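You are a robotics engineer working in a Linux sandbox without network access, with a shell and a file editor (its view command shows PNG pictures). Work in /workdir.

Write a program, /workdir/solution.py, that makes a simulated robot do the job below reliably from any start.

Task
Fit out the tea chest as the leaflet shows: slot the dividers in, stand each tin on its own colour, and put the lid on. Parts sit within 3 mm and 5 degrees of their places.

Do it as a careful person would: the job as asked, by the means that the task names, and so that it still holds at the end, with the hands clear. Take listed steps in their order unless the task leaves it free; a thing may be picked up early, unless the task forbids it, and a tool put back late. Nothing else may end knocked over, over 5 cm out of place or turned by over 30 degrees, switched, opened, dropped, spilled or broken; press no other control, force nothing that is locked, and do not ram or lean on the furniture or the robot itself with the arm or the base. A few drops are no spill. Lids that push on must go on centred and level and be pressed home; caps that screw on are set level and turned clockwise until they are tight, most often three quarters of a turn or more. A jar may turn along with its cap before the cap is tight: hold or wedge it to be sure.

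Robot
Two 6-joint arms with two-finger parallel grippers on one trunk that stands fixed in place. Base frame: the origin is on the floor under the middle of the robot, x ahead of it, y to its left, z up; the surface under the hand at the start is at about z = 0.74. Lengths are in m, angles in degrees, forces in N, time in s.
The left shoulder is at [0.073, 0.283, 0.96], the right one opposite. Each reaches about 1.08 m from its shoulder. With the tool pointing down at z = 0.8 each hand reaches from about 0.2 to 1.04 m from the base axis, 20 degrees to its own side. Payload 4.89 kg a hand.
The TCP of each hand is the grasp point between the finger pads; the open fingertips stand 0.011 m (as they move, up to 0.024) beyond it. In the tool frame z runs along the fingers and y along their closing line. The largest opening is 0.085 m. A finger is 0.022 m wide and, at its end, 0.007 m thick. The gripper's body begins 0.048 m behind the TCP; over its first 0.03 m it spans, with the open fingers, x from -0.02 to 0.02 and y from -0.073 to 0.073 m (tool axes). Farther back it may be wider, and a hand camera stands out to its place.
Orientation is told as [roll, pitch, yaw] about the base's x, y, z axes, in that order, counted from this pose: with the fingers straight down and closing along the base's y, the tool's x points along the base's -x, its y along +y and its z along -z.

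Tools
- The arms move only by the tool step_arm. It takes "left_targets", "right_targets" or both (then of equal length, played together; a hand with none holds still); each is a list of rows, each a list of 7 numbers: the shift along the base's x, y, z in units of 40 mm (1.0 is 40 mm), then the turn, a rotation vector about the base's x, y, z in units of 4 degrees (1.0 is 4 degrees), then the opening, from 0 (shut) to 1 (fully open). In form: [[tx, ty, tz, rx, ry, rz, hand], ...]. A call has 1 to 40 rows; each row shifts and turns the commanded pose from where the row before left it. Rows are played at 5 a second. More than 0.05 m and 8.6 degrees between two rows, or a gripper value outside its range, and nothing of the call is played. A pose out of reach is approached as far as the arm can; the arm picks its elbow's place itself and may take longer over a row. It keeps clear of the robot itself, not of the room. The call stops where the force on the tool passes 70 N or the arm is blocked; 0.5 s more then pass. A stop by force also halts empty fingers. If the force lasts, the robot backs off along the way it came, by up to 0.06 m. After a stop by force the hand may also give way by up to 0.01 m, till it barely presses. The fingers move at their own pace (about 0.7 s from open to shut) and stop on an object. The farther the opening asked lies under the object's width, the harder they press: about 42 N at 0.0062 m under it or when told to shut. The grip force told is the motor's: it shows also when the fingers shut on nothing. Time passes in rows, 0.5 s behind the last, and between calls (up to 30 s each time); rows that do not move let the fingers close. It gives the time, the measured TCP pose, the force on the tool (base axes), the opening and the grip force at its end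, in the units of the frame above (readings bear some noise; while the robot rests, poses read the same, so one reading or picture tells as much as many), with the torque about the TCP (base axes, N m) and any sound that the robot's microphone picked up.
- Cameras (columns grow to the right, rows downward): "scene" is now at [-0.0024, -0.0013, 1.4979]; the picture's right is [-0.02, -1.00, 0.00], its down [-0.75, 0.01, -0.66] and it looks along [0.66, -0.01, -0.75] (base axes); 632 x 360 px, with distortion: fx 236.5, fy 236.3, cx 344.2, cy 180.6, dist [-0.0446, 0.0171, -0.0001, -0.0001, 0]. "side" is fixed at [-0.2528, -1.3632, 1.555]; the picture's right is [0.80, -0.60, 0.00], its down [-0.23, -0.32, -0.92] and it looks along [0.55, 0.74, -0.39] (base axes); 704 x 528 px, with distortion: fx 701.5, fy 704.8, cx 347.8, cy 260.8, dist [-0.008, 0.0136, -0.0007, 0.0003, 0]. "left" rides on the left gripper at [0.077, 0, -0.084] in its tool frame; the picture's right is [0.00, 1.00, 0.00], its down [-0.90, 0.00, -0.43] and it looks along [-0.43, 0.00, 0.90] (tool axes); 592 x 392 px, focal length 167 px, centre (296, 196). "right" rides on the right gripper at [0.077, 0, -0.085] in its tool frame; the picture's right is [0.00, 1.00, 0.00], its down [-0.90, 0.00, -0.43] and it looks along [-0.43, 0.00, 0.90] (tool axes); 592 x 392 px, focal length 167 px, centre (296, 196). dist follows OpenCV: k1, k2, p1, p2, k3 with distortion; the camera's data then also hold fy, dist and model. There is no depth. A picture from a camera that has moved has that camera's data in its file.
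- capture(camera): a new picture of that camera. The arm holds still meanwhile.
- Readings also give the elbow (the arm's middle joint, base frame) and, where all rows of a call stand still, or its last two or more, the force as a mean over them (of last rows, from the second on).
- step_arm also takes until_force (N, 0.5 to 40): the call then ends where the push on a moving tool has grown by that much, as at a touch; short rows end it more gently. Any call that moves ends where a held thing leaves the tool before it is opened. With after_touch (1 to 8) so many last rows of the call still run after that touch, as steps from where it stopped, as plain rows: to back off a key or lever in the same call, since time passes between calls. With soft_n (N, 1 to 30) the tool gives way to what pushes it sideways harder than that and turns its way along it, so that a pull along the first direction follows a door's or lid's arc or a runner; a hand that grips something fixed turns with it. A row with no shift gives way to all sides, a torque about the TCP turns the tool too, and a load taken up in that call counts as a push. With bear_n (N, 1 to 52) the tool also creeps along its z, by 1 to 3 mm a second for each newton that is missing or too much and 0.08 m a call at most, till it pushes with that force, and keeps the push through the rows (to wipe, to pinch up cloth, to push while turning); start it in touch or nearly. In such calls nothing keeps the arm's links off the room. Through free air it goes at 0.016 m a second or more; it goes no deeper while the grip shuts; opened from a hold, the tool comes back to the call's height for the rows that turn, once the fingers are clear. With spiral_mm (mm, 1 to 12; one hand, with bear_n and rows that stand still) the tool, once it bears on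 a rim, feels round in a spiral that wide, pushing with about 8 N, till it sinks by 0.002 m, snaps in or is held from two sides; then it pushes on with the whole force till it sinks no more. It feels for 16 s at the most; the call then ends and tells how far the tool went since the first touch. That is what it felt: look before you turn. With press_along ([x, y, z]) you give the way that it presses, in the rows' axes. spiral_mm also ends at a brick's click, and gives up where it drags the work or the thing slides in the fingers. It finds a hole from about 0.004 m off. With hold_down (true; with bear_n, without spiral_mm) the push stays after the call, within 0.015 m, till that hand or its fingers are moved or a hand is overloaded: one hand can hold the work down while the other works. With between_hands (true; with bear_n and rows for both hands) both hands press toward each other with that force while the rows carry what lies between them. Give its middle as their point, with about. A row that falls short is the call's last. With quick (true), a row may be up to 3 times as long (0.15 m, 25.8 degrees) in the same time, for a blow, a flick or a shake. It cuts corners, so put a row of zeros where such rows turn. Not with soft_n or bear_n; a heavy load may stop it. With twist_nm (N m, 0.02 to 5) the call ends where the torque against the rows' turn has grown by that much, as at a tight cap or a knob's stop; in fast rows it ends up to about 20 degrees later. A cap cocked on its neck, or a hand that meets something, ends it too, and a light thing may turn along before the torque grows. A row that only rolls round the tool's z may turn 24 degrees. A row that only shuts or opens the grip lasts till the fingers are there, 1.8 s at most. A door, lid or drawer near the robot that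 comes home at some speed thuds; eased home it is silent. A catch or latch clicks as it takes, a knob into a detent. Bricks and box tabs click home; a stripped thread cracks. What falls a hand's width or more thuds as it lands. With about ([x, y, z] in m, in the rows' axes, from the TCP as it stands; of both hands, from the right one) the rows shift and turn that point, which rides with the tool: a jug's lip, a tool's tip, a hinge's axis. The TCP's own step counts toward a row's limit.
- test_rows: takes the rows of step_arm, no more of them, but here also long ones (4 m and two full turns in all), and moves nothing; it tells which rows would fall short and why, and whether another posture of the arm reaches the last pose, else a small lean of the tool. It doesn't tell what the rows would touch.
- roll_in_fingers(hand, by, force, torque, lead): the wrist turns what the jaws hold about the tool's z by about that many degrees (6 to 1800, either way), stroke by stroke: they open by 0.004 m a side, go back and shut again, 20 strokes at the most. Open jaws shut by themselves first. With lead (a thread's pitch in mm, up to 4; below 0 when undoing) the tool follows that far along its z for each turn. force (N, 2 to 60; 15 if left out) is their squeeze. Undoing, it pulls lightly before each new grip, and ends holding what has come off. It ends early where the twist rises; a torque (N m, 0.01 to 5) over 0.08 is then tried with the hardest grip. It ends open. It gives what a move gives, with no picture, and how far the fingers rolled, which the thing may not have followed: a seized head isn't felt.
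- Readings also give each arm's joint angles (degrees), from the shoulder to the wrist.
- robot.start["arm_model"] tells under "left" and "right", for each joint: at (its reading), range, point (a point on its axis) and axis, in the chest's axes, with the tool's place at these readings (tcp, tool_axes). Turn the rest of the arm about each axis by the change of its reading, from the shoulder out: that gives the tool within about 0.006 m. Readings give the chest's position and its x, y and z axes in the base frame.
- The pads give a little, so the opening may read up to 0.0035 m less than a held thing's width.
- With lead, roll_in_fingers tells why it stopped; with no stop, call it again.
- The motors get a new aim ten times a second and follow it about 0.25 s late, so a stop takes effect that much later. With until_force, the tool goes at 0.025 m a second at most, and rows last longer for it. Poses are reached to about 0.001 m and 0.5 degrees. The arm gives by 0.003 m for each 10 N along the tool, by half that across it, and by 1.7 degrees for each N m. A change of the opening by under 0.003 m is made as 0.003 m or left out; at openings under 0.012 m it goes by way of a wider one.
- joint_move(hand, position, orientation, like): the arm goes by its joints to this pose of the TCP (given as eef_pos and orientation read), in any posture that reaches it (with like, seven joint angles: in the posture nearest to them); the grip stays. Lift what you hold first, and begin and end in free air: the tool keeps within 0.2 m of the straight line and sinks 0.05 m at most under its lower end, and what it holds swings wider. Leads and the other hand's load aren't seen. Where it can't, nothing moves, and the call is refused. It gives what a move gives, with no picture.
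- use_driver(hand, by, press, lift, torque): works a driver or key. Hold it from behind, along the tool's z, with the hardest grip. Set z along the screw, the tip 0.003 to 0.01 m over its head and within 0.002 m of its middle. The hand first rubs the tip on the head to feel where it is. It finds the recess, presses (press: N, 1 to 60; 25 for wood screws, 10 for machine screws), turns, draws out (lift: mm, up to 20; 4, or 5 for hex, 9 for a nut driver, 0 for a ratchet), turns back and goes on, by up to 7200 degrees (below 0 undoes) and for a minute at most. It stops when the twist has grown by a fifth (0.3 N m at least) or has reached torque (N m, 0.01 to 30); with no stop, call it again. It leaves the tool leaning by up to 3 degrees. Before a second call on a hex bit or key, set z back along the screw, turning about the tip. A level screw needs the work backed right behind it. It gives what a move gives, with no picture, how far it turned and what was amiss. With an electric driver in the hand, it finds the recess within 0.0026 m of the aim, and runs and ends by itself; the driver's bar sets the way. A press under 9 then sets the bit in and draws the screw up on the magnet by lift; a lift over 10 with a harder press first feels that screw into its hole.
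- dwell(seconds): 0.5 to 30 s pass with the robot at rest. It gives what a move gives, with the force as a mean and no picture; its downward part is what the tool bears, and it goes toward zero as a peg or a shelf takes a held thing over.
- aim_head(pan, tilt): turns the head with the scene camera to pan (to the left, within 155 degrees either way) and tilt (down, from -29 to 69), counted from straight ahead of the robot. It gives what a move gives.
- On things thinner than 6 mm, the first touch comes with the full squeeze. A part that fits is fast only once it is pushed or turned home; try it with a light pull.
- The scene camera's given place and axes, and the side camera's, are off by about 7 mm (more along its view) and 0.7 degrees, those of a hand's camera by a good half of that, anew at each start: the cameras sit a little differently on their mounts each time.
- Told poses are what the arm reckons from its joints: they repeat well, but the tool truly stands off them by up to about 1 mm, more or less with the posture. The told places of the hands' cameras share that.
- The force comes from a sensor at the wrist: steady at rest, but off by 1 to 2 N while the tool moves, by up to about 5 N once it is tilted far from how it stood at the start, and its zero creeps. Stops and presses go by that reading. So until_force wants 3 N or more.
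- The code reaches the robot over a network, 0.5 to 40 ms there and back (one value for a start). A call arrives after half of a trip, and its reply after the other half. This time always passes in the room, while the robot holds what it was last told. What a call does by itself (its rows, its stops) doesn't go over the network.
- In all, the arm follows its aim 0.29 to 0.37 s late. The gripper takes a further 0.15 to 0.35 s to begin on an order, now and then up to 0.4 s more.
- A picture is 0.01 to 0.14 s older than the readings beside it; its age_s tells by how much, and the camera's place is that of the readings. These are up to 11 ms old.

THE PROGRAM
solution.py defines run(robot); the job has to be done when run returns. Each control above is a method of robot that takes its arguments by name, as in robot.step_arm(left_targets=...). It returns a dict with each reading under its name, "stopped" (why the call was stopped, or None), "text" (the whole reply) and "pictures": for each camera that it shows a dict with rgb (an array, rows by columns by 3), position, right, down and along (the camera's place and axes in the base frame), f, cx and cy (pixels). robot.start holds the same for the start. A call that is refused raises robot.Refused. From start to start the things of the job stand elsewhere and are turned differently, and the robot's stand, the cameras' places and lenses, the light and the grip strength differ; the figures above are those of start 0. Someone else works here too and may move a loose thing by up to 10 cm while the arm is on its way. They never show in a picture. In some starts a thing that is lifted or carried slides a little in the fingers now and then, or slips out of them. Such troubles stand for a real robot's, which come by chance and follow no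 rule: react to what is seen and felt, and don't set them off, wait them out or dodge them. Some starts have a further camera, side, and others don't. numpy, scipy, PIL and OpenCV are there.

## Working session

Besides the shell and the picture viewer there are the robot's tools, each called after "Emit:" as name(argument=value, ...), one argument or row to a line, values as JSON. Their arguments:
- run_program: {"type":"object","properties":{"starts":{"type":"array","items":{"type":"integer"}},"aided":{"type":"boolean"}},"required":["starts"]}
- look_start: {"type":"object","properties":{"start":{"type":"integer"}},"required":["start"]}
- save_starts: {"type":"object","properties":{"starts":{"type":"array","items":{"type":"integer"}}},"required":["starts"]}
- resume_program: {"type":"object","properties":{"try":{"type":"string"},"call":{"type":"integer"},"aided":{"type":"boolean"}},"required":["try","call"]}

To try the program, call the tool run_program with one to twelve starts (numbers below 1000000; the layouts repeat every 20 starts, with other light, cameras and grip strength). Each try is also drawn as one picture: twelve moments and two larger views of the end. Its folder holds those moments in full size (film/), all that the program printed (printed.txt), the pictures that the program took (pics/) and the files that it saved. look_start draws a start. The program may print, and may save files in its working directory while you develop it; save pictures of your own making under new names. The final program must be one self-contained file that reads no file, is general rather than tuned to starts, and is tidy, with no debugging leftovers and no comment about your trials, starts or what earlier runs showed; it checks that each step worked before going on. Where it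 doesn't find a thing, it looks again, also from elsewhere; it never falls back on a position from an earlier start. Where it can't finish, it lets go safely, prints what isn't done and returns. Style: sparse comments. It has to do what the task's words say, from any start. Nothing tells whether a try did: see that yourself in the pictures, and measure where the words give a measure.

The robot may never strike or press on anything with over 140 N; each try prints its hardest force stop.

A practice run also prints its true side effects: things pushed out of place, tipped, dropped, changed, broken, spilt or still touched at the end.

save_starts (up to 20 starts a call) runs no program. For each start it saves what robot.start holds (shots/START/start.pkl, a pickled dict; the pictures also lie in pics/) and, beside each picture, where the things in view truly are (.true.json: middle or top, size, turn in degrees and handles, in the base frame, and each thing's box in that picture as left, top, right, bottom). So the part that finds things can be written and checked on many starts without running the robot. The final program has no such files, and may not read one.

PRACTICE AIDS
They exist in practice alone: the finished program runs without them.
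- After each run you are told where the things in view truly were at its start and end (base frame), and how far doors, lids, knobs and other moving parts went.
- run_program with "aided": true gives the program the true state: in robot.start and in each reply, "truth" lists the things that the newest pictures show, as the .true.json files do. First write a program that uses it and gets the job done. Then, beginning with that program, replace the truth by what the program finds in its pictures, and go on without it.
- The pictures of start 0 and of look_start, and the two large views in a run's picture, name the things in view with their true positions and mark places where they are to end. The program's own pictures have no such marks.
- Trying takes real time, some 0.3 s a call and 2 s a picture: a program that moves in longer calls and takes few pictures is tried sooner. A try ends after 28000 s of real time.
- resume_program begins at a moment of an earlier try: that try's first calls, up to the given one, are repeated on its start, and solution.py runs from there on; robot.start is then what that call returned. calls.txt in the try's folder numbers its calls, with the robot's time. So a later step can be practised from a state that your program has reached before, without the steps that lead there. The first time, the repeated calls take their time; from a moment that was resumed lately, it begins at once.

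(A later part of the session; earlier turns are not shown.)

Emit:
run_program(
  starts=[130,131,132,133,134,135,136,138,139,140,147,177],
)

```text
start 130: the program ran to its end; ended at 775 s after 391 calls; force stops 0; side effects: none; picture: runs/041_start130/film.png
truly, at the start (base frame, m): tea chest middle [0.653, 0.104, 0.761], turned -93.0 degrees; long divider middle [0.712, -0.076, 0.76], turned 2.0 degrees; short divider middle [0.713, -0.132, 0.76], turned 2.0 degrees; long divider middle [0.713, -0.104, 0.76], turned 2.0 degrees; short divider middle [0.714, -0.16, 0.76], turned 2.0 degrees; rooibos tin middle [0.673, 0.284, 0.772], turned 157.0 degrees; ginger tin middle [0.572, 0.45, 0.772], turned -109.0 degrees; camomile tin middle [0.735, 0.388, 0.772], turned -58.0 degrees; mint tin middle [0.587, 0.295, 0.772], turned -75.0 degrees; sencha tin middle [0.743, 0.31, 0.772], turned -109.0 degrees; assam tin middle [0.65, 0.458, 0.772], turned -58.0 degrees; berry tin middle [0.58, 0.373, 0.772], turned -92.0 degrees; rose tin middle [0.728, 0.465, 0.772], turned -75.0 degrees; oolong tin middle [0.658, 0.38, 0.772], turned -109.0 degrees; glazed lid middle [0.717, -0.281, 0.776], turned -88.0 degrees; cream tray middle [0.658, 0.38, 0.747], turned -84.0 degrees
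truly, at the end (base frame, m): tea chest middle [0.653, 0.104, 0.761], turned -93.0 degrees; long divider middle [0.682, 0.103, 0.764], turned 87.0 degrees; short divider middle [0.652, 0.073, 0.764], turned -3.0 degrees; long divider middle [0.624, 0.105, 0.764], turned 87.0 degrees; short divider middle [0.655, 0.135, 0.764], turned -3.0 degrees; rooibos tin middle [0.715, 0.164, 0.776], turned -94.0 degrees; ginger tin middle [0.711, 0.102, 0.776], turned -93.0 degrees; camomile tin middle [0.708, 0.039, 0.776], turned -93.0 degrees; mint tin middle [0.656, 0.167, 0.776], turned -94.0 degrees; sencha tin middle [0.653, 0.104, 0.776], turned -93.0 degrees; assam tin middle [0.649, 0.042, 0.776], turned -93.0 degrees; berry tin middle [0.598, 0.17, 0.776], turned -93.0 degrees; rose tin middle [0.595, 0.107, 0.776], turned -93.0 degrees; oolong tin middle [0.593, 0.045, 0.776], turned -93.0 degrees; glazed lid middle [0.653, 0.105, 0.806], turned -93.0 degrees; cream tray middle [0.658, 0.38, 0.747], turned -84.0 degrees

start 131: the program ran to its end; ended at 671 s after 342 calls; force stops 0; side effects: none; picture: runs/041_start131/film.png
truly, at the start (base frame, m): tea chest middle [0.517, 0.108, 0.761], turned -102.0 degrees; long divider middle [0.639, -0.092, 0.76], turned -7.0 degrees; short divider middle [0.632, -0.148, 0.76], turned -7.0 degrees; long divider middle [0.636, -0.12, 0.76], turned -7.0 degrees; short divider middle [0.629, -0.175, 0.76], turned -7.0 degrees; rooibos tin middle [0.603, 0.302, 0.772], turned -100.0 degrees; ginger tin middle [0.528, 0.469, 0.772], turned -116.0 degrees; camomile tin middle [0.698, 0.388, 0.772], turned 18.0 degrees; mint tin middle [0.504, 0.305, 0.772], turned -31.0 degrees; sencha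 tin middle [0.67, 0.294, 0.772], turned -168.0 degrees; assam tin middle [0.606, 0.467, 0.772], turned -65.0 degrees; berry tin middle [0.526, 0.391, 0.772], turned -99.0 degrees; rose tin middle [0.684, 0.465, 0.772], turned -82.0 degrees; oolong tin middle [0.604, 0.389, 0.772], turned -116.0 degrees; glazed lid middle [0.614, -0.295, 0.776], turned -97.0 degrees; cream tray middle [0.604, 0.389, 0.747], turned -91.0 degrees
truly, at the end (base frame, m): tea chest middle [0.517, 0.107, 0.761], turned -102.0 degrees; long divider middle [0.546, 0.101, 0.764], turned 78.0 degrees; short divider middle [0.511, 0.077, 0.764], turned -12.0 degrees; long divider middle [0.489, 0.113, 0.764], turned 78.0 degrees; short divider middle [0.524, 0.138, 0.764], turned -12.0 degrees; rooibos tin middle [0.587, 0.156, 0.776], turned -102.0 degrees; ginger tin middle [0.574, 0.095, 0.776], turned -102.0 degrees; camomile tin middle [0.562, 0.034, 0.776], turned -102.0 degrees; mint tin middle [0.53, 0.167, 0.776], turned -102.0 degrees; sencha tin middle [0.518, 0.107, 0.776], turned -102.0 degrees; assam tin middle [0.505, 0.047, 0.776], turned -102.0 degrees; berry tin middle [0.474, 0.179, 0.776], turned -102.0 degrees; rose tin middle [0.461, 0.119, 0.776], turned -102.0 degrees; oolong tin middle [0.449, 0.059, 0.776], turned -102.0 degrees; glazed lid middle [0.518, 0.108, 0.806], turned -102.0 degrees; cream tray middle [0.604, 0.389, 0.747], turned -91.0 degrees

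start 132: the program ran to its end; ended at 700 s after 357 calls; force stops 0; side effects: none; picture: runs/041_start132/film.png
truly, at the start (base frame, m): tea chest middle [0.57, 0.012, 0.761], turned -92.0 degrees; long divider middle [0.648, -0.172, 0.76], turned 3.0 degrees; short divider middle [0.65, -0.228, 0.76], turned 3.0 degrees; long divider middle [0.649, -0.2, 0.76], turned 3.0 degrees; short divider middle [0.651, -0.256, 0.76], turned 3.0 degrees; rooibos tin middle [0.631, 0.19, 0.772], turned -99.0 degrees; ginger tin middle [0.557, 0.348, 0.772], turned -116.0 degrees; camomile tin middle [0.711, 0.266, 0.772], turned -65.0 degrees; mint tin middle [0.553, 0.192, 0.772], turned -82.0 degrees; sencha tin middle [0.705, 0.167, 0.772], turned -46.0 degrees; assam tin middle [0.635, 0.346, 0.772], turned -65.0 degrees; berry tin middle [0.555, 0.27, 0.772], turned -99.0 degrees; rose tin middle [0.713, 0.344, 0.772], turned -82.0 degrees; oolong tin middle [0.633, 0.268, 0.772], turned -116.0 degrees; glazed lid middle [0.657, -0.377, 0.776], turned -87.0 degrees; cream tray middle [0.633, 0.268, 0.747], turned -91.0 degrees
truly, at the end (base frame, m): tea chest middle [0.57, 0.011, 0.761], turned -91.0 degrees; long divider middle [0.599, 0.011, 0.764], turned 89.0 degrees; short divider middle [0.57, -0.02, 0.764], turned -1.0 degrees; long divider middle [0.541, 0.012, 0.764], turned 89.0 degrees; short divider middle [0.571, 0.042, 0.764], turned -1.0 degrees; rooibos tin middle [0.63, 0.071, 0.776], turned -92.0 degrees; ginger tin middle [0.628, 0.01, 0.776], turned -91.0 degrees; camomile tin middle [0.627, -0.051, 0.776], turned -92.0 degrees; mint tin middle [0.573, 0.073, 0.776], turned -90.0 degrees; sencha tin middle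 [0.571, 0.012, 0.776], turned -91.0 degrees; assam tin middle [0.57, -0.049, 0.776], turned -92.0 degrees; berry tin middle [0.513, 0.074, 0.776], turned -90.0 degrees; rose tin middle [0.513, 0.013, 0.776], turned -91.0 degrees; oolong tin middle [0.512, -0.049, 0.776], turned -92.0 degrees; glazed lid middle [0.571, 0.012, 0.806], turned -91.0 degrees; cream tray middle [0.633, 0.268, 0.747], turned -91.0 degrees

start 133: the program ran to its end; ended at 698 s after 341 calls; force stops 0; side effects: none; picture: runs/041_start133/film.png
truly, at the start (base frame, m): tea chest middle [0.612, -0.02, 0.761], turned -99.0 degrees; long divider middle [0.643, -0.207, 0.76], turned -12.0 degrees; short divider middle [0.632, -0.262, 0.76], turned -12.0 degrees; long divider middle [0.638, -0.235, 0.76], turned -12.0 degrees; short divider middle [0.626, -0.29, 0.76], turned -12.0 degrees; rooibos tin middle [0.628, 0.19, 0.772], turned -93.0 degrees; ginger tin middle [0.536, 0.338, 0.772], turned -110.0 degrees; camomile tin middle [0.699, 0.275, 0.772], turned -59.0 degrees; mint tin middle [0.551, 0.183, 0.772], turned -76.0 degrees; sencha tin middle [0.457, 0.155, 0.768], turned 73.0 degrees; assam tin middle [0.614, 0.345, 0.772], turned -59.0 degrees; berry tin middle [0.543, 0.26, 0.772], turned -93.0 degrees; rose tin middle [0.691, 0.353, 0.772], turned -76.0 degrees; oolong tin middle [0.621, 0.268, 0.772], turned -110.0 degrees; glazed lid middle [0.601, -0.408, 0.776], turned -102.0 degrees; cream tray middle [0.621, 0.268, 0.747], turned -85.0 degrees
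truly, at the end (base frame, m): tea chest middle [0.612, -0.02, 0.761], turned -99.0 degrees; long divider middle [0.641, -0.025, 0.764], turned 81.0 degrees; short divider middle [0.608, -0.051, 0.764], turned -9.0 degrees; long divider middle [0.584, -0.015, 0.764], turned 81.0 degrees; short divider middle [0.618, 0.01, 0.764], turned -9.0 degrees; rooibos tin middle [0.68, 0.032, 0.776], turned -99.0 degrees; ginger tin middle [0.671, -0.03, 0.776], turned -99.0 degrees; camomile tin middle [0.66, -0.09, 0.776], turned -98.0 degrees; mint tin middle [0.623, 0.04, 0.776], turned -99.0 degrees; sencha tin middle [0.613, -0.02, 0.776], turned -99.0 degrees; assam tin middle [0.603, -0.081, 0.776], turned -99.0 degrees; berry tin middle [0.565, 0.05, 0.776], turned -99.0 degrees; rose tin middle [0.556, -0.011, 0.776], turned -99.0 degrees; oolong tin middle [0.544, -0.072, 0.776], turned -99.0 degrees; glazed lid middle [0.613, -0.02, 0.806], turned -99.0 degrees; black tray middle [0.614, -0.349, 0.747], turned -102.0 degrees

start 134: the program ran to its end; ended at 868 s after 448 calls; force stops 0; side effects: none; picture: runs/041_start134/film.png
truly, at the start (base frame, m): tea chest middle [0.649, 0.062, 0.761], turned -83.0 degrees; long divider middle [0.678, -0.124, 0.76], turned -3.0 degrees; short divider middle [0.674, -0.18, 0.76], turned -3.0 degrees; long divider middle [0.676, -0.152, 0.76], turned -3.0 degrees; short divider middle [0.673, -0.208, 0.76], turned -3.0 degrees; rooibos tin middle [0.63, 0.281, 0.772], turned -99.0 degrees; ginger tin middle [0.555, 0.438, 0.772], turned -116.0 degrees; camomile tin middle [0.709, 0.358, 0.772], turned -65.0 degrees; mint tin middle [0.549, 0.261, 0.772], turned 121.0 degrees; sencha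 tin middle [0.714, 0.27, 0.772], turned -102.0 degrees; assam tin middle [0.633, 0.437, 0.772], turned -65.0 degrees; berry tin middle [0.553, 0.36, 0.772], turned -99.0 degrees; rose tin middle [0.711, 0.436, 0.772], turned -82.0 degrees; oolong tin middle [0.631, 0.359, 0.772], turned -116.0 degrees; glazed lid middle [0.666, -0.328, 0.776], turned -93.0 degrees; black tray middle [0.669, -0.268, 0.747], turned -93.0 degrees
truly, at the end (base frame, m): tea chest middle [0.649, 0.063, 0.761], turned -82.0 degrees; long divider middle [0.678, 0.066, 0.764], turned -82.0 degrees; short divider middle [0.653, 0.032, 0.764], turned 8.0 degrees; long divider middle [0.621, 0.059, 0.764], turned -82.0 degrees; short divider middle [0.645, 0.093, 0.764], turned 7.0 degrees; rooibos tin middle [0.7, 0.132, 0.776], turned -82.0 degrees; ginger tin middle [0.707, 0.07, 0.776], turned -83.0 degrees; camomile tin middle [0.716, 0.009, 0.776], turned -82.0 degrees; mint tin middle [0.642, 0.124, 0.776], turned -82.0 degrees; sencha tin middle [0.649, 0.064, 0.776], turned -83.0 degrees; assam tin middle [0.656, 0.001, 0.776], turned -82.0 degrees; berry tin middle [0.585, 0.118, 0.776], turned -84.0 degrees; rose tin middle [0.591, 0.055, 0.776], turned -82.0 degrees; oolong tin middle [0.6, -0.006, 0.776], turned -82.0 degrees; glazed lid middle [0.65, 0.064, 0.806], turned -82.0 degrees; cream tray middle [0.631, 0.359, 0.747], turned -91.0 degrees
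Setback: a part slipped out of the left hand.

start 135: the program ran to its end; ended at 741 s after 363 calls; force stops 0; side effects: none; picture: runs/041_start135/film.png
truly, at the start (base frame, m): tea chest middle [0.664, -0.003, 0.761], turned -91.0 degrees; long divider middle [0.693, -0.207, 0.76], turned -21.0 degrees; short divider middle [0.673, -0.259, 0.76], turned -21.0 degrees; long divider middle [0.683, -0.233, 0.76], turned -21.0 degrees; short divider middle [0.663, -0.285, 0.76], turned -21.0 degrees; rooibos tin middle [0.506, 0.148, 0.768], turned 124.0 degrees; ginger tin middle [0.568, 0.343, 0.772], turned -112.0 degrees; camomile tin middle [0.748, 0.283, 0.772], turned 84.0 degrees; mint tin middle [0.577, 0.188, 0.772], turned -78.0 degrees; sencha tin middle [0.733, 0.197, 0.772], turned -112.0 degrees; assam tin middle [0.645, 0.348, 0.772], turned -61.0 degrees; berry tin middle [0.619, 0.268, 0.772], turned -157.0 degrees; rose tin middle [0.723, 0.353, 0.772], turned -78.0 degrees; oolong tin middle [0.645, 0.194, 0.772], turned 11.0 degrees; glazed lid middle [0.62, -0.398, 0.776], turned -111.0 degrees; black tray middle [0.641, -0.342, 0.747], turned -111.0 degrees
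truly, at the end (base frame, m): tea chest middle [0.664, -0.003, 0.761], turned -91.0 degrees; long divider middle [0.694, -0.004, 0.764], turned 89.0 degrees; short divider middle [0.664, -0.035, 0.764], turned -1.0 degrees; long divider middle [0.636, -0.003, 0.764], turned 89.0 degrees; short divider middle [0.665, 0.028, 0.764], turned -1.0 degrees; rooibos tin middle [0.724, 0.059, 0.776], turned -90.0 degrees; ginger tin middle [0.722, -0.004, 0.776], turned -90.0 degrees; camomile tin middle [0.722, -0.065, 0.776], turned -91.0 degrees; mint tin middle [0.666, 0.058, 0.776], turned -90.0 degrees; sencha tin middle [0.664, -0.003, 0.776], turned -91.0 degrees; assam tin middle [0.663, -0.066, 0.776], turned -91.0 degrees; berry tin middle [0.609, 0.059, 0.776], turned -91.0 degrees; rose tin middle [0.606, -0.003, 0.776], turned -93.0 degrees; oolong tin middle [0.607, -0.064, 0.776], turned -91.0 degrees; glazed lid middle [0.665, -0.002, 0.806], turned -91.0 degrees; black tray middle [0.641, -0.342, 0.747], turned -111.0 degrees
Setback: a part slipped out of the left hand.

start 136: the program ran to its end; ended at 674 s after 336 calls; force stops 0; side effects: none; picture: runs/041_start136/film.png
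truly, at the start (base frame, m): tea chest middle [0.557, -0.012, 0.761], turned -89.0 degrees; long divider middle [0.59, -0.177, 0.76], turned -6.0 degrees; short divider middle [0.584, -0.233, 0.76], turned -6.0 degrees; long divider middle [0.587, -0.205, 0.76], turned -6.0 degrees; short divider middle [0.581, -0.26, 0.76], turned -6.0 degrees; rooibos tin middle [0.59, 0.225, 0.772], turned -95.0 degrees; ginger tin middle [0.504, 0.377, 0.772], turned -112.0 degrees; camomile tin middle [0.664, 0.307, 0.772], turned -61.0 degrees; mint tin middle [0.512, 0.221, 0.772], turned -78.0 degrees; sencha tin middle [0.668, 0.229, 0.772], turned -112.0 degrees; assam tin middle [0.582, 0.381, 0.772], turned -61.0 degrees; berry tin middle [0.508, 0.299, 0.772], turned -95.0 degrees; rose tin middle [0.66, 0.385, 0.772], turned -78.0 degrees; oolong tin middle [0.586, 0.303, 0.772], turned -112.0 degrees; glazed lid middle [0.568, -0.381, 0.776], turned -96.0 degrees; cream tray middle [0.586, 0.303, 0.747], turned -87.0 degrees
truly, at the end (base frame, m): tea chest middle [0.557, -0.012, 0.761], turned -89.0 degrees; long divider middle [0.586, -0.011, 0.764], turned -89.0 degrees; short divider middle [0.557, -0.043, 0.764], turned 1.0 degrees; long divider middle [0.528, -0.012, 0.764], turned -89.0 degrees; short divider middle [0.556, 0.019, 0.764], turned 1.0 degrees; rooibos tin middle [0.614, 0.052, 0.776], turned -89.0 degrees; ginger tin middle [0.614, -0.011, 0.776], turned -89.0 degrees; camomile tin middle [0.616, -0.073, 0.776], turned -89.0 degrees; mint tin middle [0.556, 0.05, 0.776], turned -89.0 degrees; sencha tin middle [0.557, -0.012, 0.776], turned -89.0 degrees; assam tin middle [0.558, -0.073, 0.776], turned -88.0 degrees; berry tin middle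 [0.498, 0.049, 0.776], turned -88.0 degrees; rose tin middle [0.498, -0.013, 0.776], turned -89.0 degrees; oolong tin middle [0.501, -0.074, 0.776], turned -89.0 degrees; glazed lid middle [0.557, -0.012, 0.806], turned -89.0 degrees; black tray middle [0.575, -0.321, 0.747], turned -96.0 degrees

start 138: the program ran to its end; ended at 708 s after 358 calls; force stops 0; side effects: none; picture: runs/041_start138/film.png
truly, at the start (base frame, m): tea chest middle [0.617, -0.014, 0.761], turned -92.0 degrees; long divider middle [0.654, -0.176, 0.76], turned -1.0 degrees; short divider middle [0.653, -0.232, 0.76], turned -1.0 degrees; long divider middle [0.654, -0.204, 0.76], turned -1.0 degrees; short divider middle [0.653, -0.26, 0.76], turned -1.0 degrees; rooibos tin middle [0.647, 0.253, 0.772], turned -94.0 degrees; ginger tin middle [0.586, 0.34, 0.772], turned -120.0 degrees; camomile tin middle [0.647, 0.184, 0.772], turned 16.0 degrees; mint tin middle [0.574, 0.163, 0.772], turned 60.0 degrees; sencha tin middle [0.728, 0.171, 0.772], turned -120.0 degrees; assam tin middle [0.664, 0.333, 0.772], turned -69.0 degrees; berry tin middle [0.584, 0.239, 0.772], turned 6.0 degrees; rose tin middle [0.742, 0.326, 0.772], turned -86.0 degrees; oolong tin middle [0.502, 0.252, 0.768], turned 66.0 degrees; glazed lid middle [0.651, -0.381, 0.776], turned -91.0 degrees; cream tray middle [0.657, 0.256, 0.747], turned -95.0 degrees
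truly, at the end (base frame, m): tea chest middle [0.617, -0.014, 0.761], turned -92.0 degrees; long divider middle [0.646, -0.014, 0.764], turned 89.0 degrees; short divider middle [0.616, -0.045, 0.764], turned -2.0 degrees; long divider middle [0.588, -0.013, 0.764], turned 88.0 degrees; short divider middle [0.618, 0.017, 0.764], turned -2.0 degrees; rooibos tin middle [0.677, 0.047, 0.776], turned -91.0 degrees; ginger tin middle [0.675, -0.016, 0.776], turned -91.0 degrees; camomile tin middle [0.673, -0.076, 0.776], turned -92.0 degrees; mint tin middle [0.618, 0.049, 0.776], turned -91.0 degrees; sencha tin middle [0.617, -0.015, 0.776], turned -91.0 degrees; assam tin middle [0.615, -0.075, 0.776], turned -91.0 degrees; berry tin middle [0.561, 0.05, 0.776], turned -91.0 degrees; rose tin middle [0.559, -0.013, 0.776], turned -92.0 degrees; oolong tin middle [0.557, -0.073, 0.776], turned -91.0 degrees; glazed lid middle [0.618, -0.014, 0.806], turned -92.0 degrees; black tray middle [0.652, -0.321, 0.747], turned -91.0 degrees
Setback: the oolong tin has been moved.

start 139: the program ran to its end; ended at 701 s after 355 calls; force stops 0; side effects: none; picture: runs/041_start139/film.png
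truly, at the start (base frame, m): tea chest middle [0.566, -0.002, 0.761], turned -87.0 degrees; long divider middle [0.576, -0.173, 0.76], turned -2.0 degrees; short divider middle [0.575, -0.229, 0.76], turned -2.0 degrees; long divider middle [0.576, -0.201, 0.76], turned -2.0 degrees; short divider middle [0.574, -0.257, 0.76], turned -2.0 degrees; rooibos tin middle [0.658, 0.178, 0.772], turned -99.0 degrees; ginger tin middle [0.584, 0.336, 0.772], turned -116.0 degrees; camomile tin middle [0.738, 0.254, 0.772], turned -65.0 degrees; mint tin middle [0.508, 0.298, 0.768], turned 167.0 degrees; sencha tin middle [0.756, 0.162, 0.772], turned 65.0 degrees; assam tin middle [0.662, 0.334, 0.772], turned -65.0 degrees; berry tin middle [0.582, 0.258, 0.772], turned -99.0 degrees; rose tin middle [0.74, 0.332, 0.772], turned -82.0 degrees; oolong tin middle [0.577, 0.19, 0.772], turned 141.0 degrees; glazed lid middle [0.57, -0.378, 0.776], turned -92.0 degrees; cream tray middle [0.66, 0.256, 0.747], turned -91.0 degrees
truly, at the end (base frame, m): tea chest middle [0.566, -0.001, 0.761], turned -87.0 degrees; long divider middle [0.595, 0.0, 0.764], turned -87.0 degrees; short divider middle [0.568, -0.032, 0.764], turned 3.0 degrees; long divider middle [0.538, -0.003, 0.764], turned -87.0 degrees; short divider middle [0.565, 0.029, 0.764], turned 3.0 degrees; rooibos tin middle [0.622, 0.064, 0.776], turned -87.0 degrees; ginger tin middle [0.624, 0.001, 0.776], turned -87.0 degrees; camomile tin middle [0.627, -0.06, 0.776], turned -87.0 degrees; mint tin middle [0.564, 0.06, 0.776], turned -87.0 degrees; sencha tin middle [0.566, -0.001, 0.776], turned -87.0 degrees; assam tin middle [0.569, -0.063, 0.776], turned -87.0 degrees; berry tin middle [0.505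, 0.057, 0.776], turned -87.0 degrees; rose tin middle [0.508, -0.004, 0.776], turned -87.0 degrees; oolong tin middle [0.512, -0.067, 0.776], turned -87.0 degrees; glazed lid middle [0.567, -0.001, 0.806], turned -87.0 degrees; black tray middle [0.572, -0.318, 0.747], turned -92.0 degrees

start 140: the program ran to its end; ended at 756 s after 360 calls; force stops 0; side effects: none; picture: runs/041_start140/film.png
truly, at the start (base frame, m): tea chest middle [0.613, -0.015, 0.761], turned -172.0 degrees; long divider middle [0.672, -0.173, 0.76], turned 0.0 degrees; short divider middle [0.673, -0.229, 0.76], turned 0.0 degrees; long divider middle [0.673, -0.201, 0.76], turned 0.0 degrees; short divider middle [0.673, -0.257, 0.76], turned 0.0 degrees; rooibos tin middle [0.675, 0.246, 0.772], turned -106.0 degrees; ginger tin middle [0.587, 0.337, 0.772], turned -108.0 degrees; camomile tin middle [0.751, 0.278, 0.772], turned -57.0 degrees; mint tin middle [0.606, 0.182, 0.772], turned -74.0 degrees; sencha tin middle [0.761, 0.201, 0.772], turned -108.0 degrees; assam tin middle [0.664, 0.346, 0.772], turned -57.0 degrees; berry tin middle [0.508, 0.182, 0.768], turned -42.0 degrees; rose tin middle [0.742, 0.356, 0.772], turned -74.0 degrees; oolong tin middle [0.575, 0.258, 0.772], turned -16.0 degrees; glazed lid middle [0.674, -0.378, 0.776], turned -90.0 degrees; cream tray middle [0.674, 0.269, 0.747], turned -83.0 degrees
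truly, at the end (base frame, m): tea chest middle [0.613, -0.015, 0.761], turned -171.0 degrees; long divider middle [0.617, -0.044, 0.764], turned 9.0 degrees; short divider middle [0.582, -0.021, 0.764], turned -81.0 degrees; long divider middle [0.608, 0.013, 0.764], turned 9.0 degrees; short divider middle [0.644, -0.011, 0.764], turned -81.0 degrees; rooibos tin middle [0.683, -0.063, 0.776], turned -171.0 degrees; ginger tin middle [0.622, -0.074, 0.776], turned -171.0 degrees; camomile tin middle [0.561, -0.083, 0.776], turned -171.0 degrees; mint tin middle [0.674, -0.006, 0.776], turned -171.0 degrees; sencha tin middle [0.612, -0.015, 0.776], turned -172.0 degrees; assam tin middle [0.551, -0.025, 0.776], turned -171.0 degrees; berry tin middle [0.665, 0.051, 0.776], turned -172.0 degrees; rose tin middle [0.605, 0.041, 0.776], turned -171.0 degrees; oolong tin middle [0.543, 0.032, 0.776], turned -172.0 degrees; glazed lid middle [0.613, -0.016, 0.806], turned -172.0 degrees; black tray middle [0.673, -0.318, 0.747], turned -90.0 degrees

start 147: the program ran to its end; ended at 698 s after 351 calls; force stops 0; side effects: none; picture: runs/041_start147/film.png
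truly, at the start (base frame, m): tea chest middle [0.685, 0.091, 0.761], turned -89.0 degrees; long divider middle [0.715, -0.072, 0.76], turned -2.0 degrees; short divider middle [0.714, -0.128, 0.76], turned -2.0 degrees; long divider middle [0.714, -0.1, 0.76], turned -2.0 degrees; short divider middle [0.713, -0.156, 0.76], turned -2.0 degrees; rooibos tin middle [0.732, 0.281, 0.772], turned -94.0 degrees; ginger tin middle [0.643, 0.43, 0.772], turned -111.0 degrees; camomile tin middle [0.804, 0.364, 0.772], turned -60.0 degrees; mint tin middle [0.655, 0.275, 0.772], turned -77.0 degrees; sencha tin middle [0.81, 0.287, 0.772], turned -111.0 degrees; assam tin middle [0.721, 0.436, 0.772], turned -60.0 degrees; berry tin middle [0.649, 0.353, 0.772], turned -94.0 degrees; rose tin middle [0.799, 0.442, 0.772], turned -77.0 degrees; oolong tin middle [0.727, 0.358, 0.772], turned -111.0 degrees; glazed lid middle [0.709, -0.277, 0.776], turned -92.0 degrees; black tray middle [0.711, -0.217, 0.747], turned -92.0 degrees
truly, at the end (base frame, m): tea chest middle [0.685, 0.091, 0.761], turned -89.0 degrees; long divider middle [0.714, 0.092, 0.764], turned -89.0 degrees; short divider middle [0.686, 0.06, 0.764], turned 1.0 degrees; long divider middle [0.656, 0.09, 0.764], turned -89.0 degrees; short divider middle [0.685, 0.122, 0.764], turned 1.0 degrees; rooibos tin middle [0.742, 0.154, 0.776], turned -89.0 degrees; ginger tin middle [0.743, 0.093, 0.776], turned -89.0 degrees; camomile tin middle [0.745, 0.031, 0.776], turned -89.0 degrees; mint tin middle [0.685, 0.154, 0.776], turned -89.0 degrees; sencha tin middle [0.686, 0.09, 0.776], turned -89.0 degrees; assam tin middle [0.686, 0.029, 0.776], turned -88.0 degrees; berry tin middle [0.626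, 0.151, 0.776], turned -89.0 degrees; rose tin middle [0.628, 0.09, 0.776], turned -88.0 degrees; oolong tin middle [0.63, 0.029, 0.776], turned -89.0 degrees; glazed lid middle [0.685, 0.091, 0.806], turned -89.0 degrees; cream tray middle [0.727, 0.358, 0.747], turned -86.0 degrees

start 177: the program ran to its end; ended at 727 s after 356 calls; force stops 0; side effects: none; picture: runs/041_start177/film.png
truly, at the start (base frame, m): tea chest middle [0.624, 0.007, 0.761], turned -96.0 degrees; long divider middle [0.682, -0.176, 0.76], turned -4.0 degrees; short divider middle [0.679, -0.232, 0.76], turned -4.0 degrees; long divider middle [0.68, -0.204, 0.76], turned -4.0 degrees; short divider middle [0.677, -0.26, 0.76], turned -4.0 degrees; rooibos tin middle [0.656, 0.227, 0.772], turned -3.0 degrees; ginger tin middle [0.6, 0.383, 0.772], turned -122.0 degrees; camomile tin middle [0.752, 0.295, 0.772], turned 111.0 degrees; mint tin middle [0.581, 0.228, 0.772], turned -88.0 degrees; sencha tin middle [0.736, 0.209, 0.772], turned -122.0 degrees; assam tin middle [0.677, 0.373, 0.772], turned -71.0 degrees; berry tin middle [0.59, 0.306, 0.772], turned -105.0 degrees; rose tin middle [0.755, 0.364, 0.772], turned -88.0 degrees; oolong tin middle [0.668, 0.296, 0.772], turned -122.0 degrees; glazed lid middle [0.668, -0.38, 0.776], turned -94.0 degrees; cream tray middle [0.668, 0.296, 0.747], turned -97.0 degrees
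truly, at the end (base frame, m): tea chest middle [0.53, 0.006, 0.761], turned -95.0 degrees; long divider middle [0.559, 0.004, 0.764], turned 85.0 degrees; short divider middle [0.527, -0.025, 0.764], turned -5.0 degrees; long divider middle [0.501, 0.009, 0.764], turned 85.0 degrees; short divider middle [0.533, 0.037, 0.764], turned -5.0 degrees; rooibos tin middle [0.593, 0.061, 0.776], turned -95.0 degrees; ginger tin middle [0.588, 0.0, 0.776], turned -96.0 degrees; camomile tin middle [0.581, -0.061, 0.776], turned -94.0 degrees; mint tin middle [0.535, 0.067, 0.776], turned -95.0 degrees; sencha tin middle [0.531, 0.007, 0.776], turned -96.0 degrees; assam tin middle [0.525, -0.055, 0.776], turned -95.0 degrees; berry tin middle [0.479, 0.073, 0.776], turned -95.0 degrees; rose tin middle [0.472, 0.011, 0.776], turned -96.0 degrees; oolong tin middle [0.468, -0.051, 0.776], turned -96.0 degrees; glazed lid middle [0.531, 0.007, 0.806], turned -95.0 degrees; cream tray middle [0.668, 0.296, 0.747], turned -97.0 degrees
Setback: the views of the chest don't agree.
```

```bash
cd /workdir && ls runs/041_start134 && cat > /tmp/chk.py <<'EOF'
import numpy as np
D={
130:"653 104 -93|682 103 87|624 105 87|652 73 -3|655 135 -3|715 164 -94|711 102 -93|708 39 -93|656 167 -94|653 104 -93|649 42 -93|598 170 -93|595 107 -93|593 45 -93|653 105 -93",
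131:"517 107 -102|546 101 78|489 113 78|511 77 -12|524 138 -12|587 156 -102|574 95 -102|562 34 -102|530 167 -102|518 107 -102|505 47 -102|474 179 -102|461 119 -102|449 59 -102|518 108 -102",
132:"570 11 -91|599 11 89|541 12 89|570 -20 -1|571 42 -1|630 71 -92|628 10 -91|627 -51 -92|573 73 -90|571 12 -91|570 -49 -92|513 74 -90|513 13 -91|512 -49 -92|571 12 -91",
133:"612 -20 -99|641 -25 81|584 -15 81|608 -51 -9|618 10 -9|680 32 -99|671 -30 -99|660 -90 -98|623 40 -99|613 -20 -99|603 -81 -99|565 50 -99|556 -11 -99|544 -72 -99|613 -20 -99",
134:"649 63 -82|678 66 -82|621 59 -82|653 32 8|645 93 7|700 132 -82|707 70 -83|716 9 -82|642 124 -82|649 64 -83|656 1 -82|585 118 -84|591 55 -82|600 -6 -82|650 64 -82",
135:"664 -3 -91|694 -4 89|636 -3 89|664 -35 -1|665 28 -1|724 59 -90|722 -4 -90|722 -65 -91|666 58 -90|664 -3 -91|663 -66 -91|609 59 -91|606 -3 -93|607 -64 -91|665 -2 -91",
136:"557 -12 -89|586 -11 -89|528 -12 -89|557 -43 1|556 19 1|614 52 -89|614 -11 -89|616 -73 -89|556 50 -89|557 -12 -89|558 -73 -88|498 49 -88|498 -13 -89|501 -74 -89|557 -12 -89",
138:"617 -14 -92|646 -14 89|588 -13 88|616 -45 -2|618 17 -2|677 47 -91|675 -16 -91|673 -76 -92|618 49 -91|617 -15 -91|615 -75 -91|561 50 -91|559 -13 -92|557 -73 -91|618 -14 -92",
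139:"566 -1 -87|595 0 -87|538 -3 -87|568 -32 3|565 29 3|622 64 -87|624 1 -87|627 -60 -87|564 60 -87|566 -1 -87|569 -63 -87|505 57 -87|508 -4 -87|512 -67 -87|567 -1 -87",
140:"613 -15 -171|617 -44 9|608 13 9|582 -21 -81|644 -11 -81|683 -63 -171|622 -74 -171|561 -83 -171|674 -6 -171|612 -15 -172|551 -25 -171|665 51 -172|605 41 -171|543 32 -172|613 -16 -172",
147:"685 91 -89|714 92 -89|656 90 -89|686 60 1|685 122 1|742 154 -89|743 93 -89|745 31 -89|685 154 -89|686 90 -89|686 29 -88|626 151 -89|628 90 -88|630 29 -89|685 91 -89",
177:"530 6 -95|559 4 85|501 9 85|527 -25 -5|533 37 -5|593 61 -95|588 0 -96|581 -61 -94|535 67 -95|531 7 -96|525 -55 -95|479 73 -95|472 11 -96|468 -51 -96|531 7 -95"}
T=[(0,29),(0,-29),(31,0),(-31,0)]+[(x,y) for y in (58,0,-58) for x in (-62,0,62)]+[(0,0)]
for s,t in D.items():
    a=np.array([[float(v) for v in p.split()] for p in t.split("|")])
    c=a[0]; th=np.radians(c[2]); R=np.array([[np.cos(th),-np.sin(th)],[np.sin(th),np.cos(th)]])
    l=(a[1:,:2]-c[:2])@R
    e=np.linalg.norm(l-np.array(T),axis=1)
    d=(a[1:,2]-c[2]+45)%90-45
    print(s,"div %.1f tins %.1f lid %.1f  turn %.0f"%(e[:4].max(),e[4:13].max(),e[13],abs(d).max()))
EOF
python3 /tmp/chk.py; sed -n 20,45p solution.py; for s in 134 135 138 177; do echo $s; cat runs/041_start$s/printed.txt; done
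```

```text
calls.txt
film
film.png
pics
printed.txt
solution.py
130 div 0.6 tins 1.4 lid 1.0  turn 1
131 div 0.9 tins 1.7 lid 1.4  turn 0
132 div 0.5 tins 2.3 lid 1.4  turn 1
133 div 1.3 tins 1.9 lid 1.0  turn 1
134 div 1.1 tins 2.7 lid 1.4  turn 2
135 div 1.1 tins 2.2 lid 1.4  turn 2
136 div 0.5 tins 1.4 lid 0.0  turn 1
138 div 1.0 tins 2.0 lid 1.0  turn 1
139 div 1.1 tins 1.5 lid 1.0  turn 0
140 div 1.2 tins 1.7 lid 1.0  turn 1
147 div 0.5 tins 2.2 lid 0.0  turn 1
177 div 0.5 tins 1.7 lid 1.4  turn 1
LINER_HALF = (0.091, 0.085)
LIP_HALF = (0.0995, 0.0935)
FLOOR, SHOULDER, RIM = 0.008, 0.034, 0.0426
CELL_PITCH = np.array([0.062, 0.058])
PATCH_PITCH = np.array([0.06186, 0.05783])
PATCH_HALF = (0.0254, 0.0237)

DIVIDER_LENGTH = {"long": 0.189, "short": 0.177}
DIVIDER_HEIGHT, DIVIDER_THICKNESS = 0.032, 0.004
# Kind, middle and direction of each divider in the chest's frame.
SLOTS = [("long", 0, 0.029, 0), ("long", 0, -0.029, 0), ("short", 0.031, 0, 90), ("short", -0.031, 0, 90)]

TIN_RADIUS, TIN_HEIGHT = 0.022, 0.056
# Column, row and colour of each tea's patch, in the order of the leaflet.
TEAS = {
    "camomile": (1, 1, (140, 110, 22)),
    "ginger": (0, 1, (150, 70, 14)),
    "rooibos": (-1, 1, (112, 28, 18)),
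    "assam": (1, 0, (36, 62, 104)),
    "sencha": (0, 0, (30, 88, 78)),
    "mint": (-1, 0, (46, 82, 28)),
    "oolong": (1, -1, (30, 28, 26)),
    "rose": (0, -1, (138, 82, 86)),
    "berry": (-1, -1, (56, 28, 60)),
}

134
Setback: a part slipped out of the left hand.
135
Setback: a part slipped out of the left hand.
138
Setback: the oolong tin has been moved.
177
Setback: the views of the chest don't agree.
```

View /workdir/runs/041_start134/film.png

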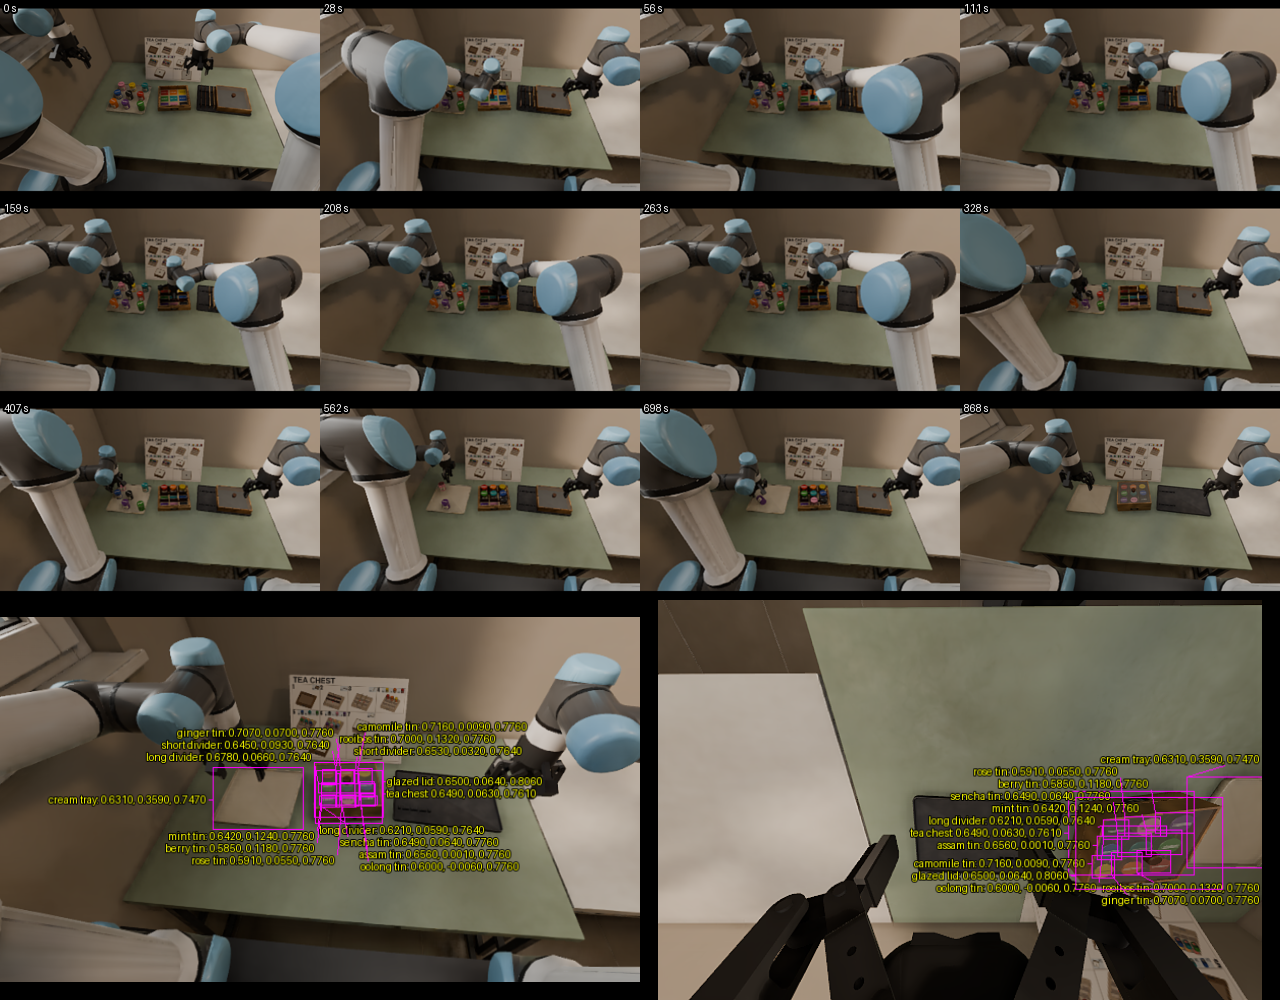

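View /workdir/runs/041_start177/film.png

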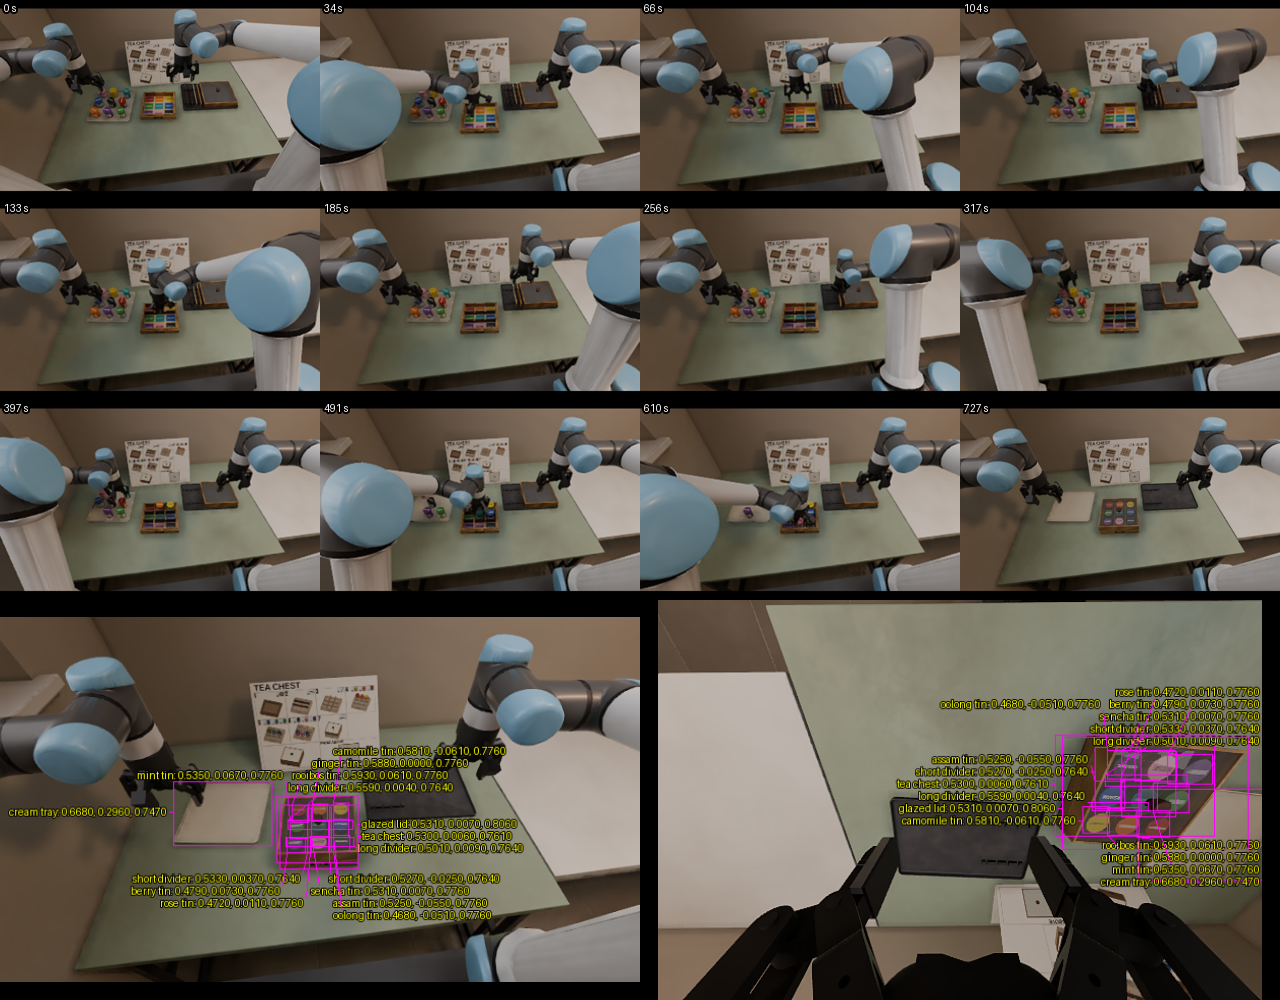

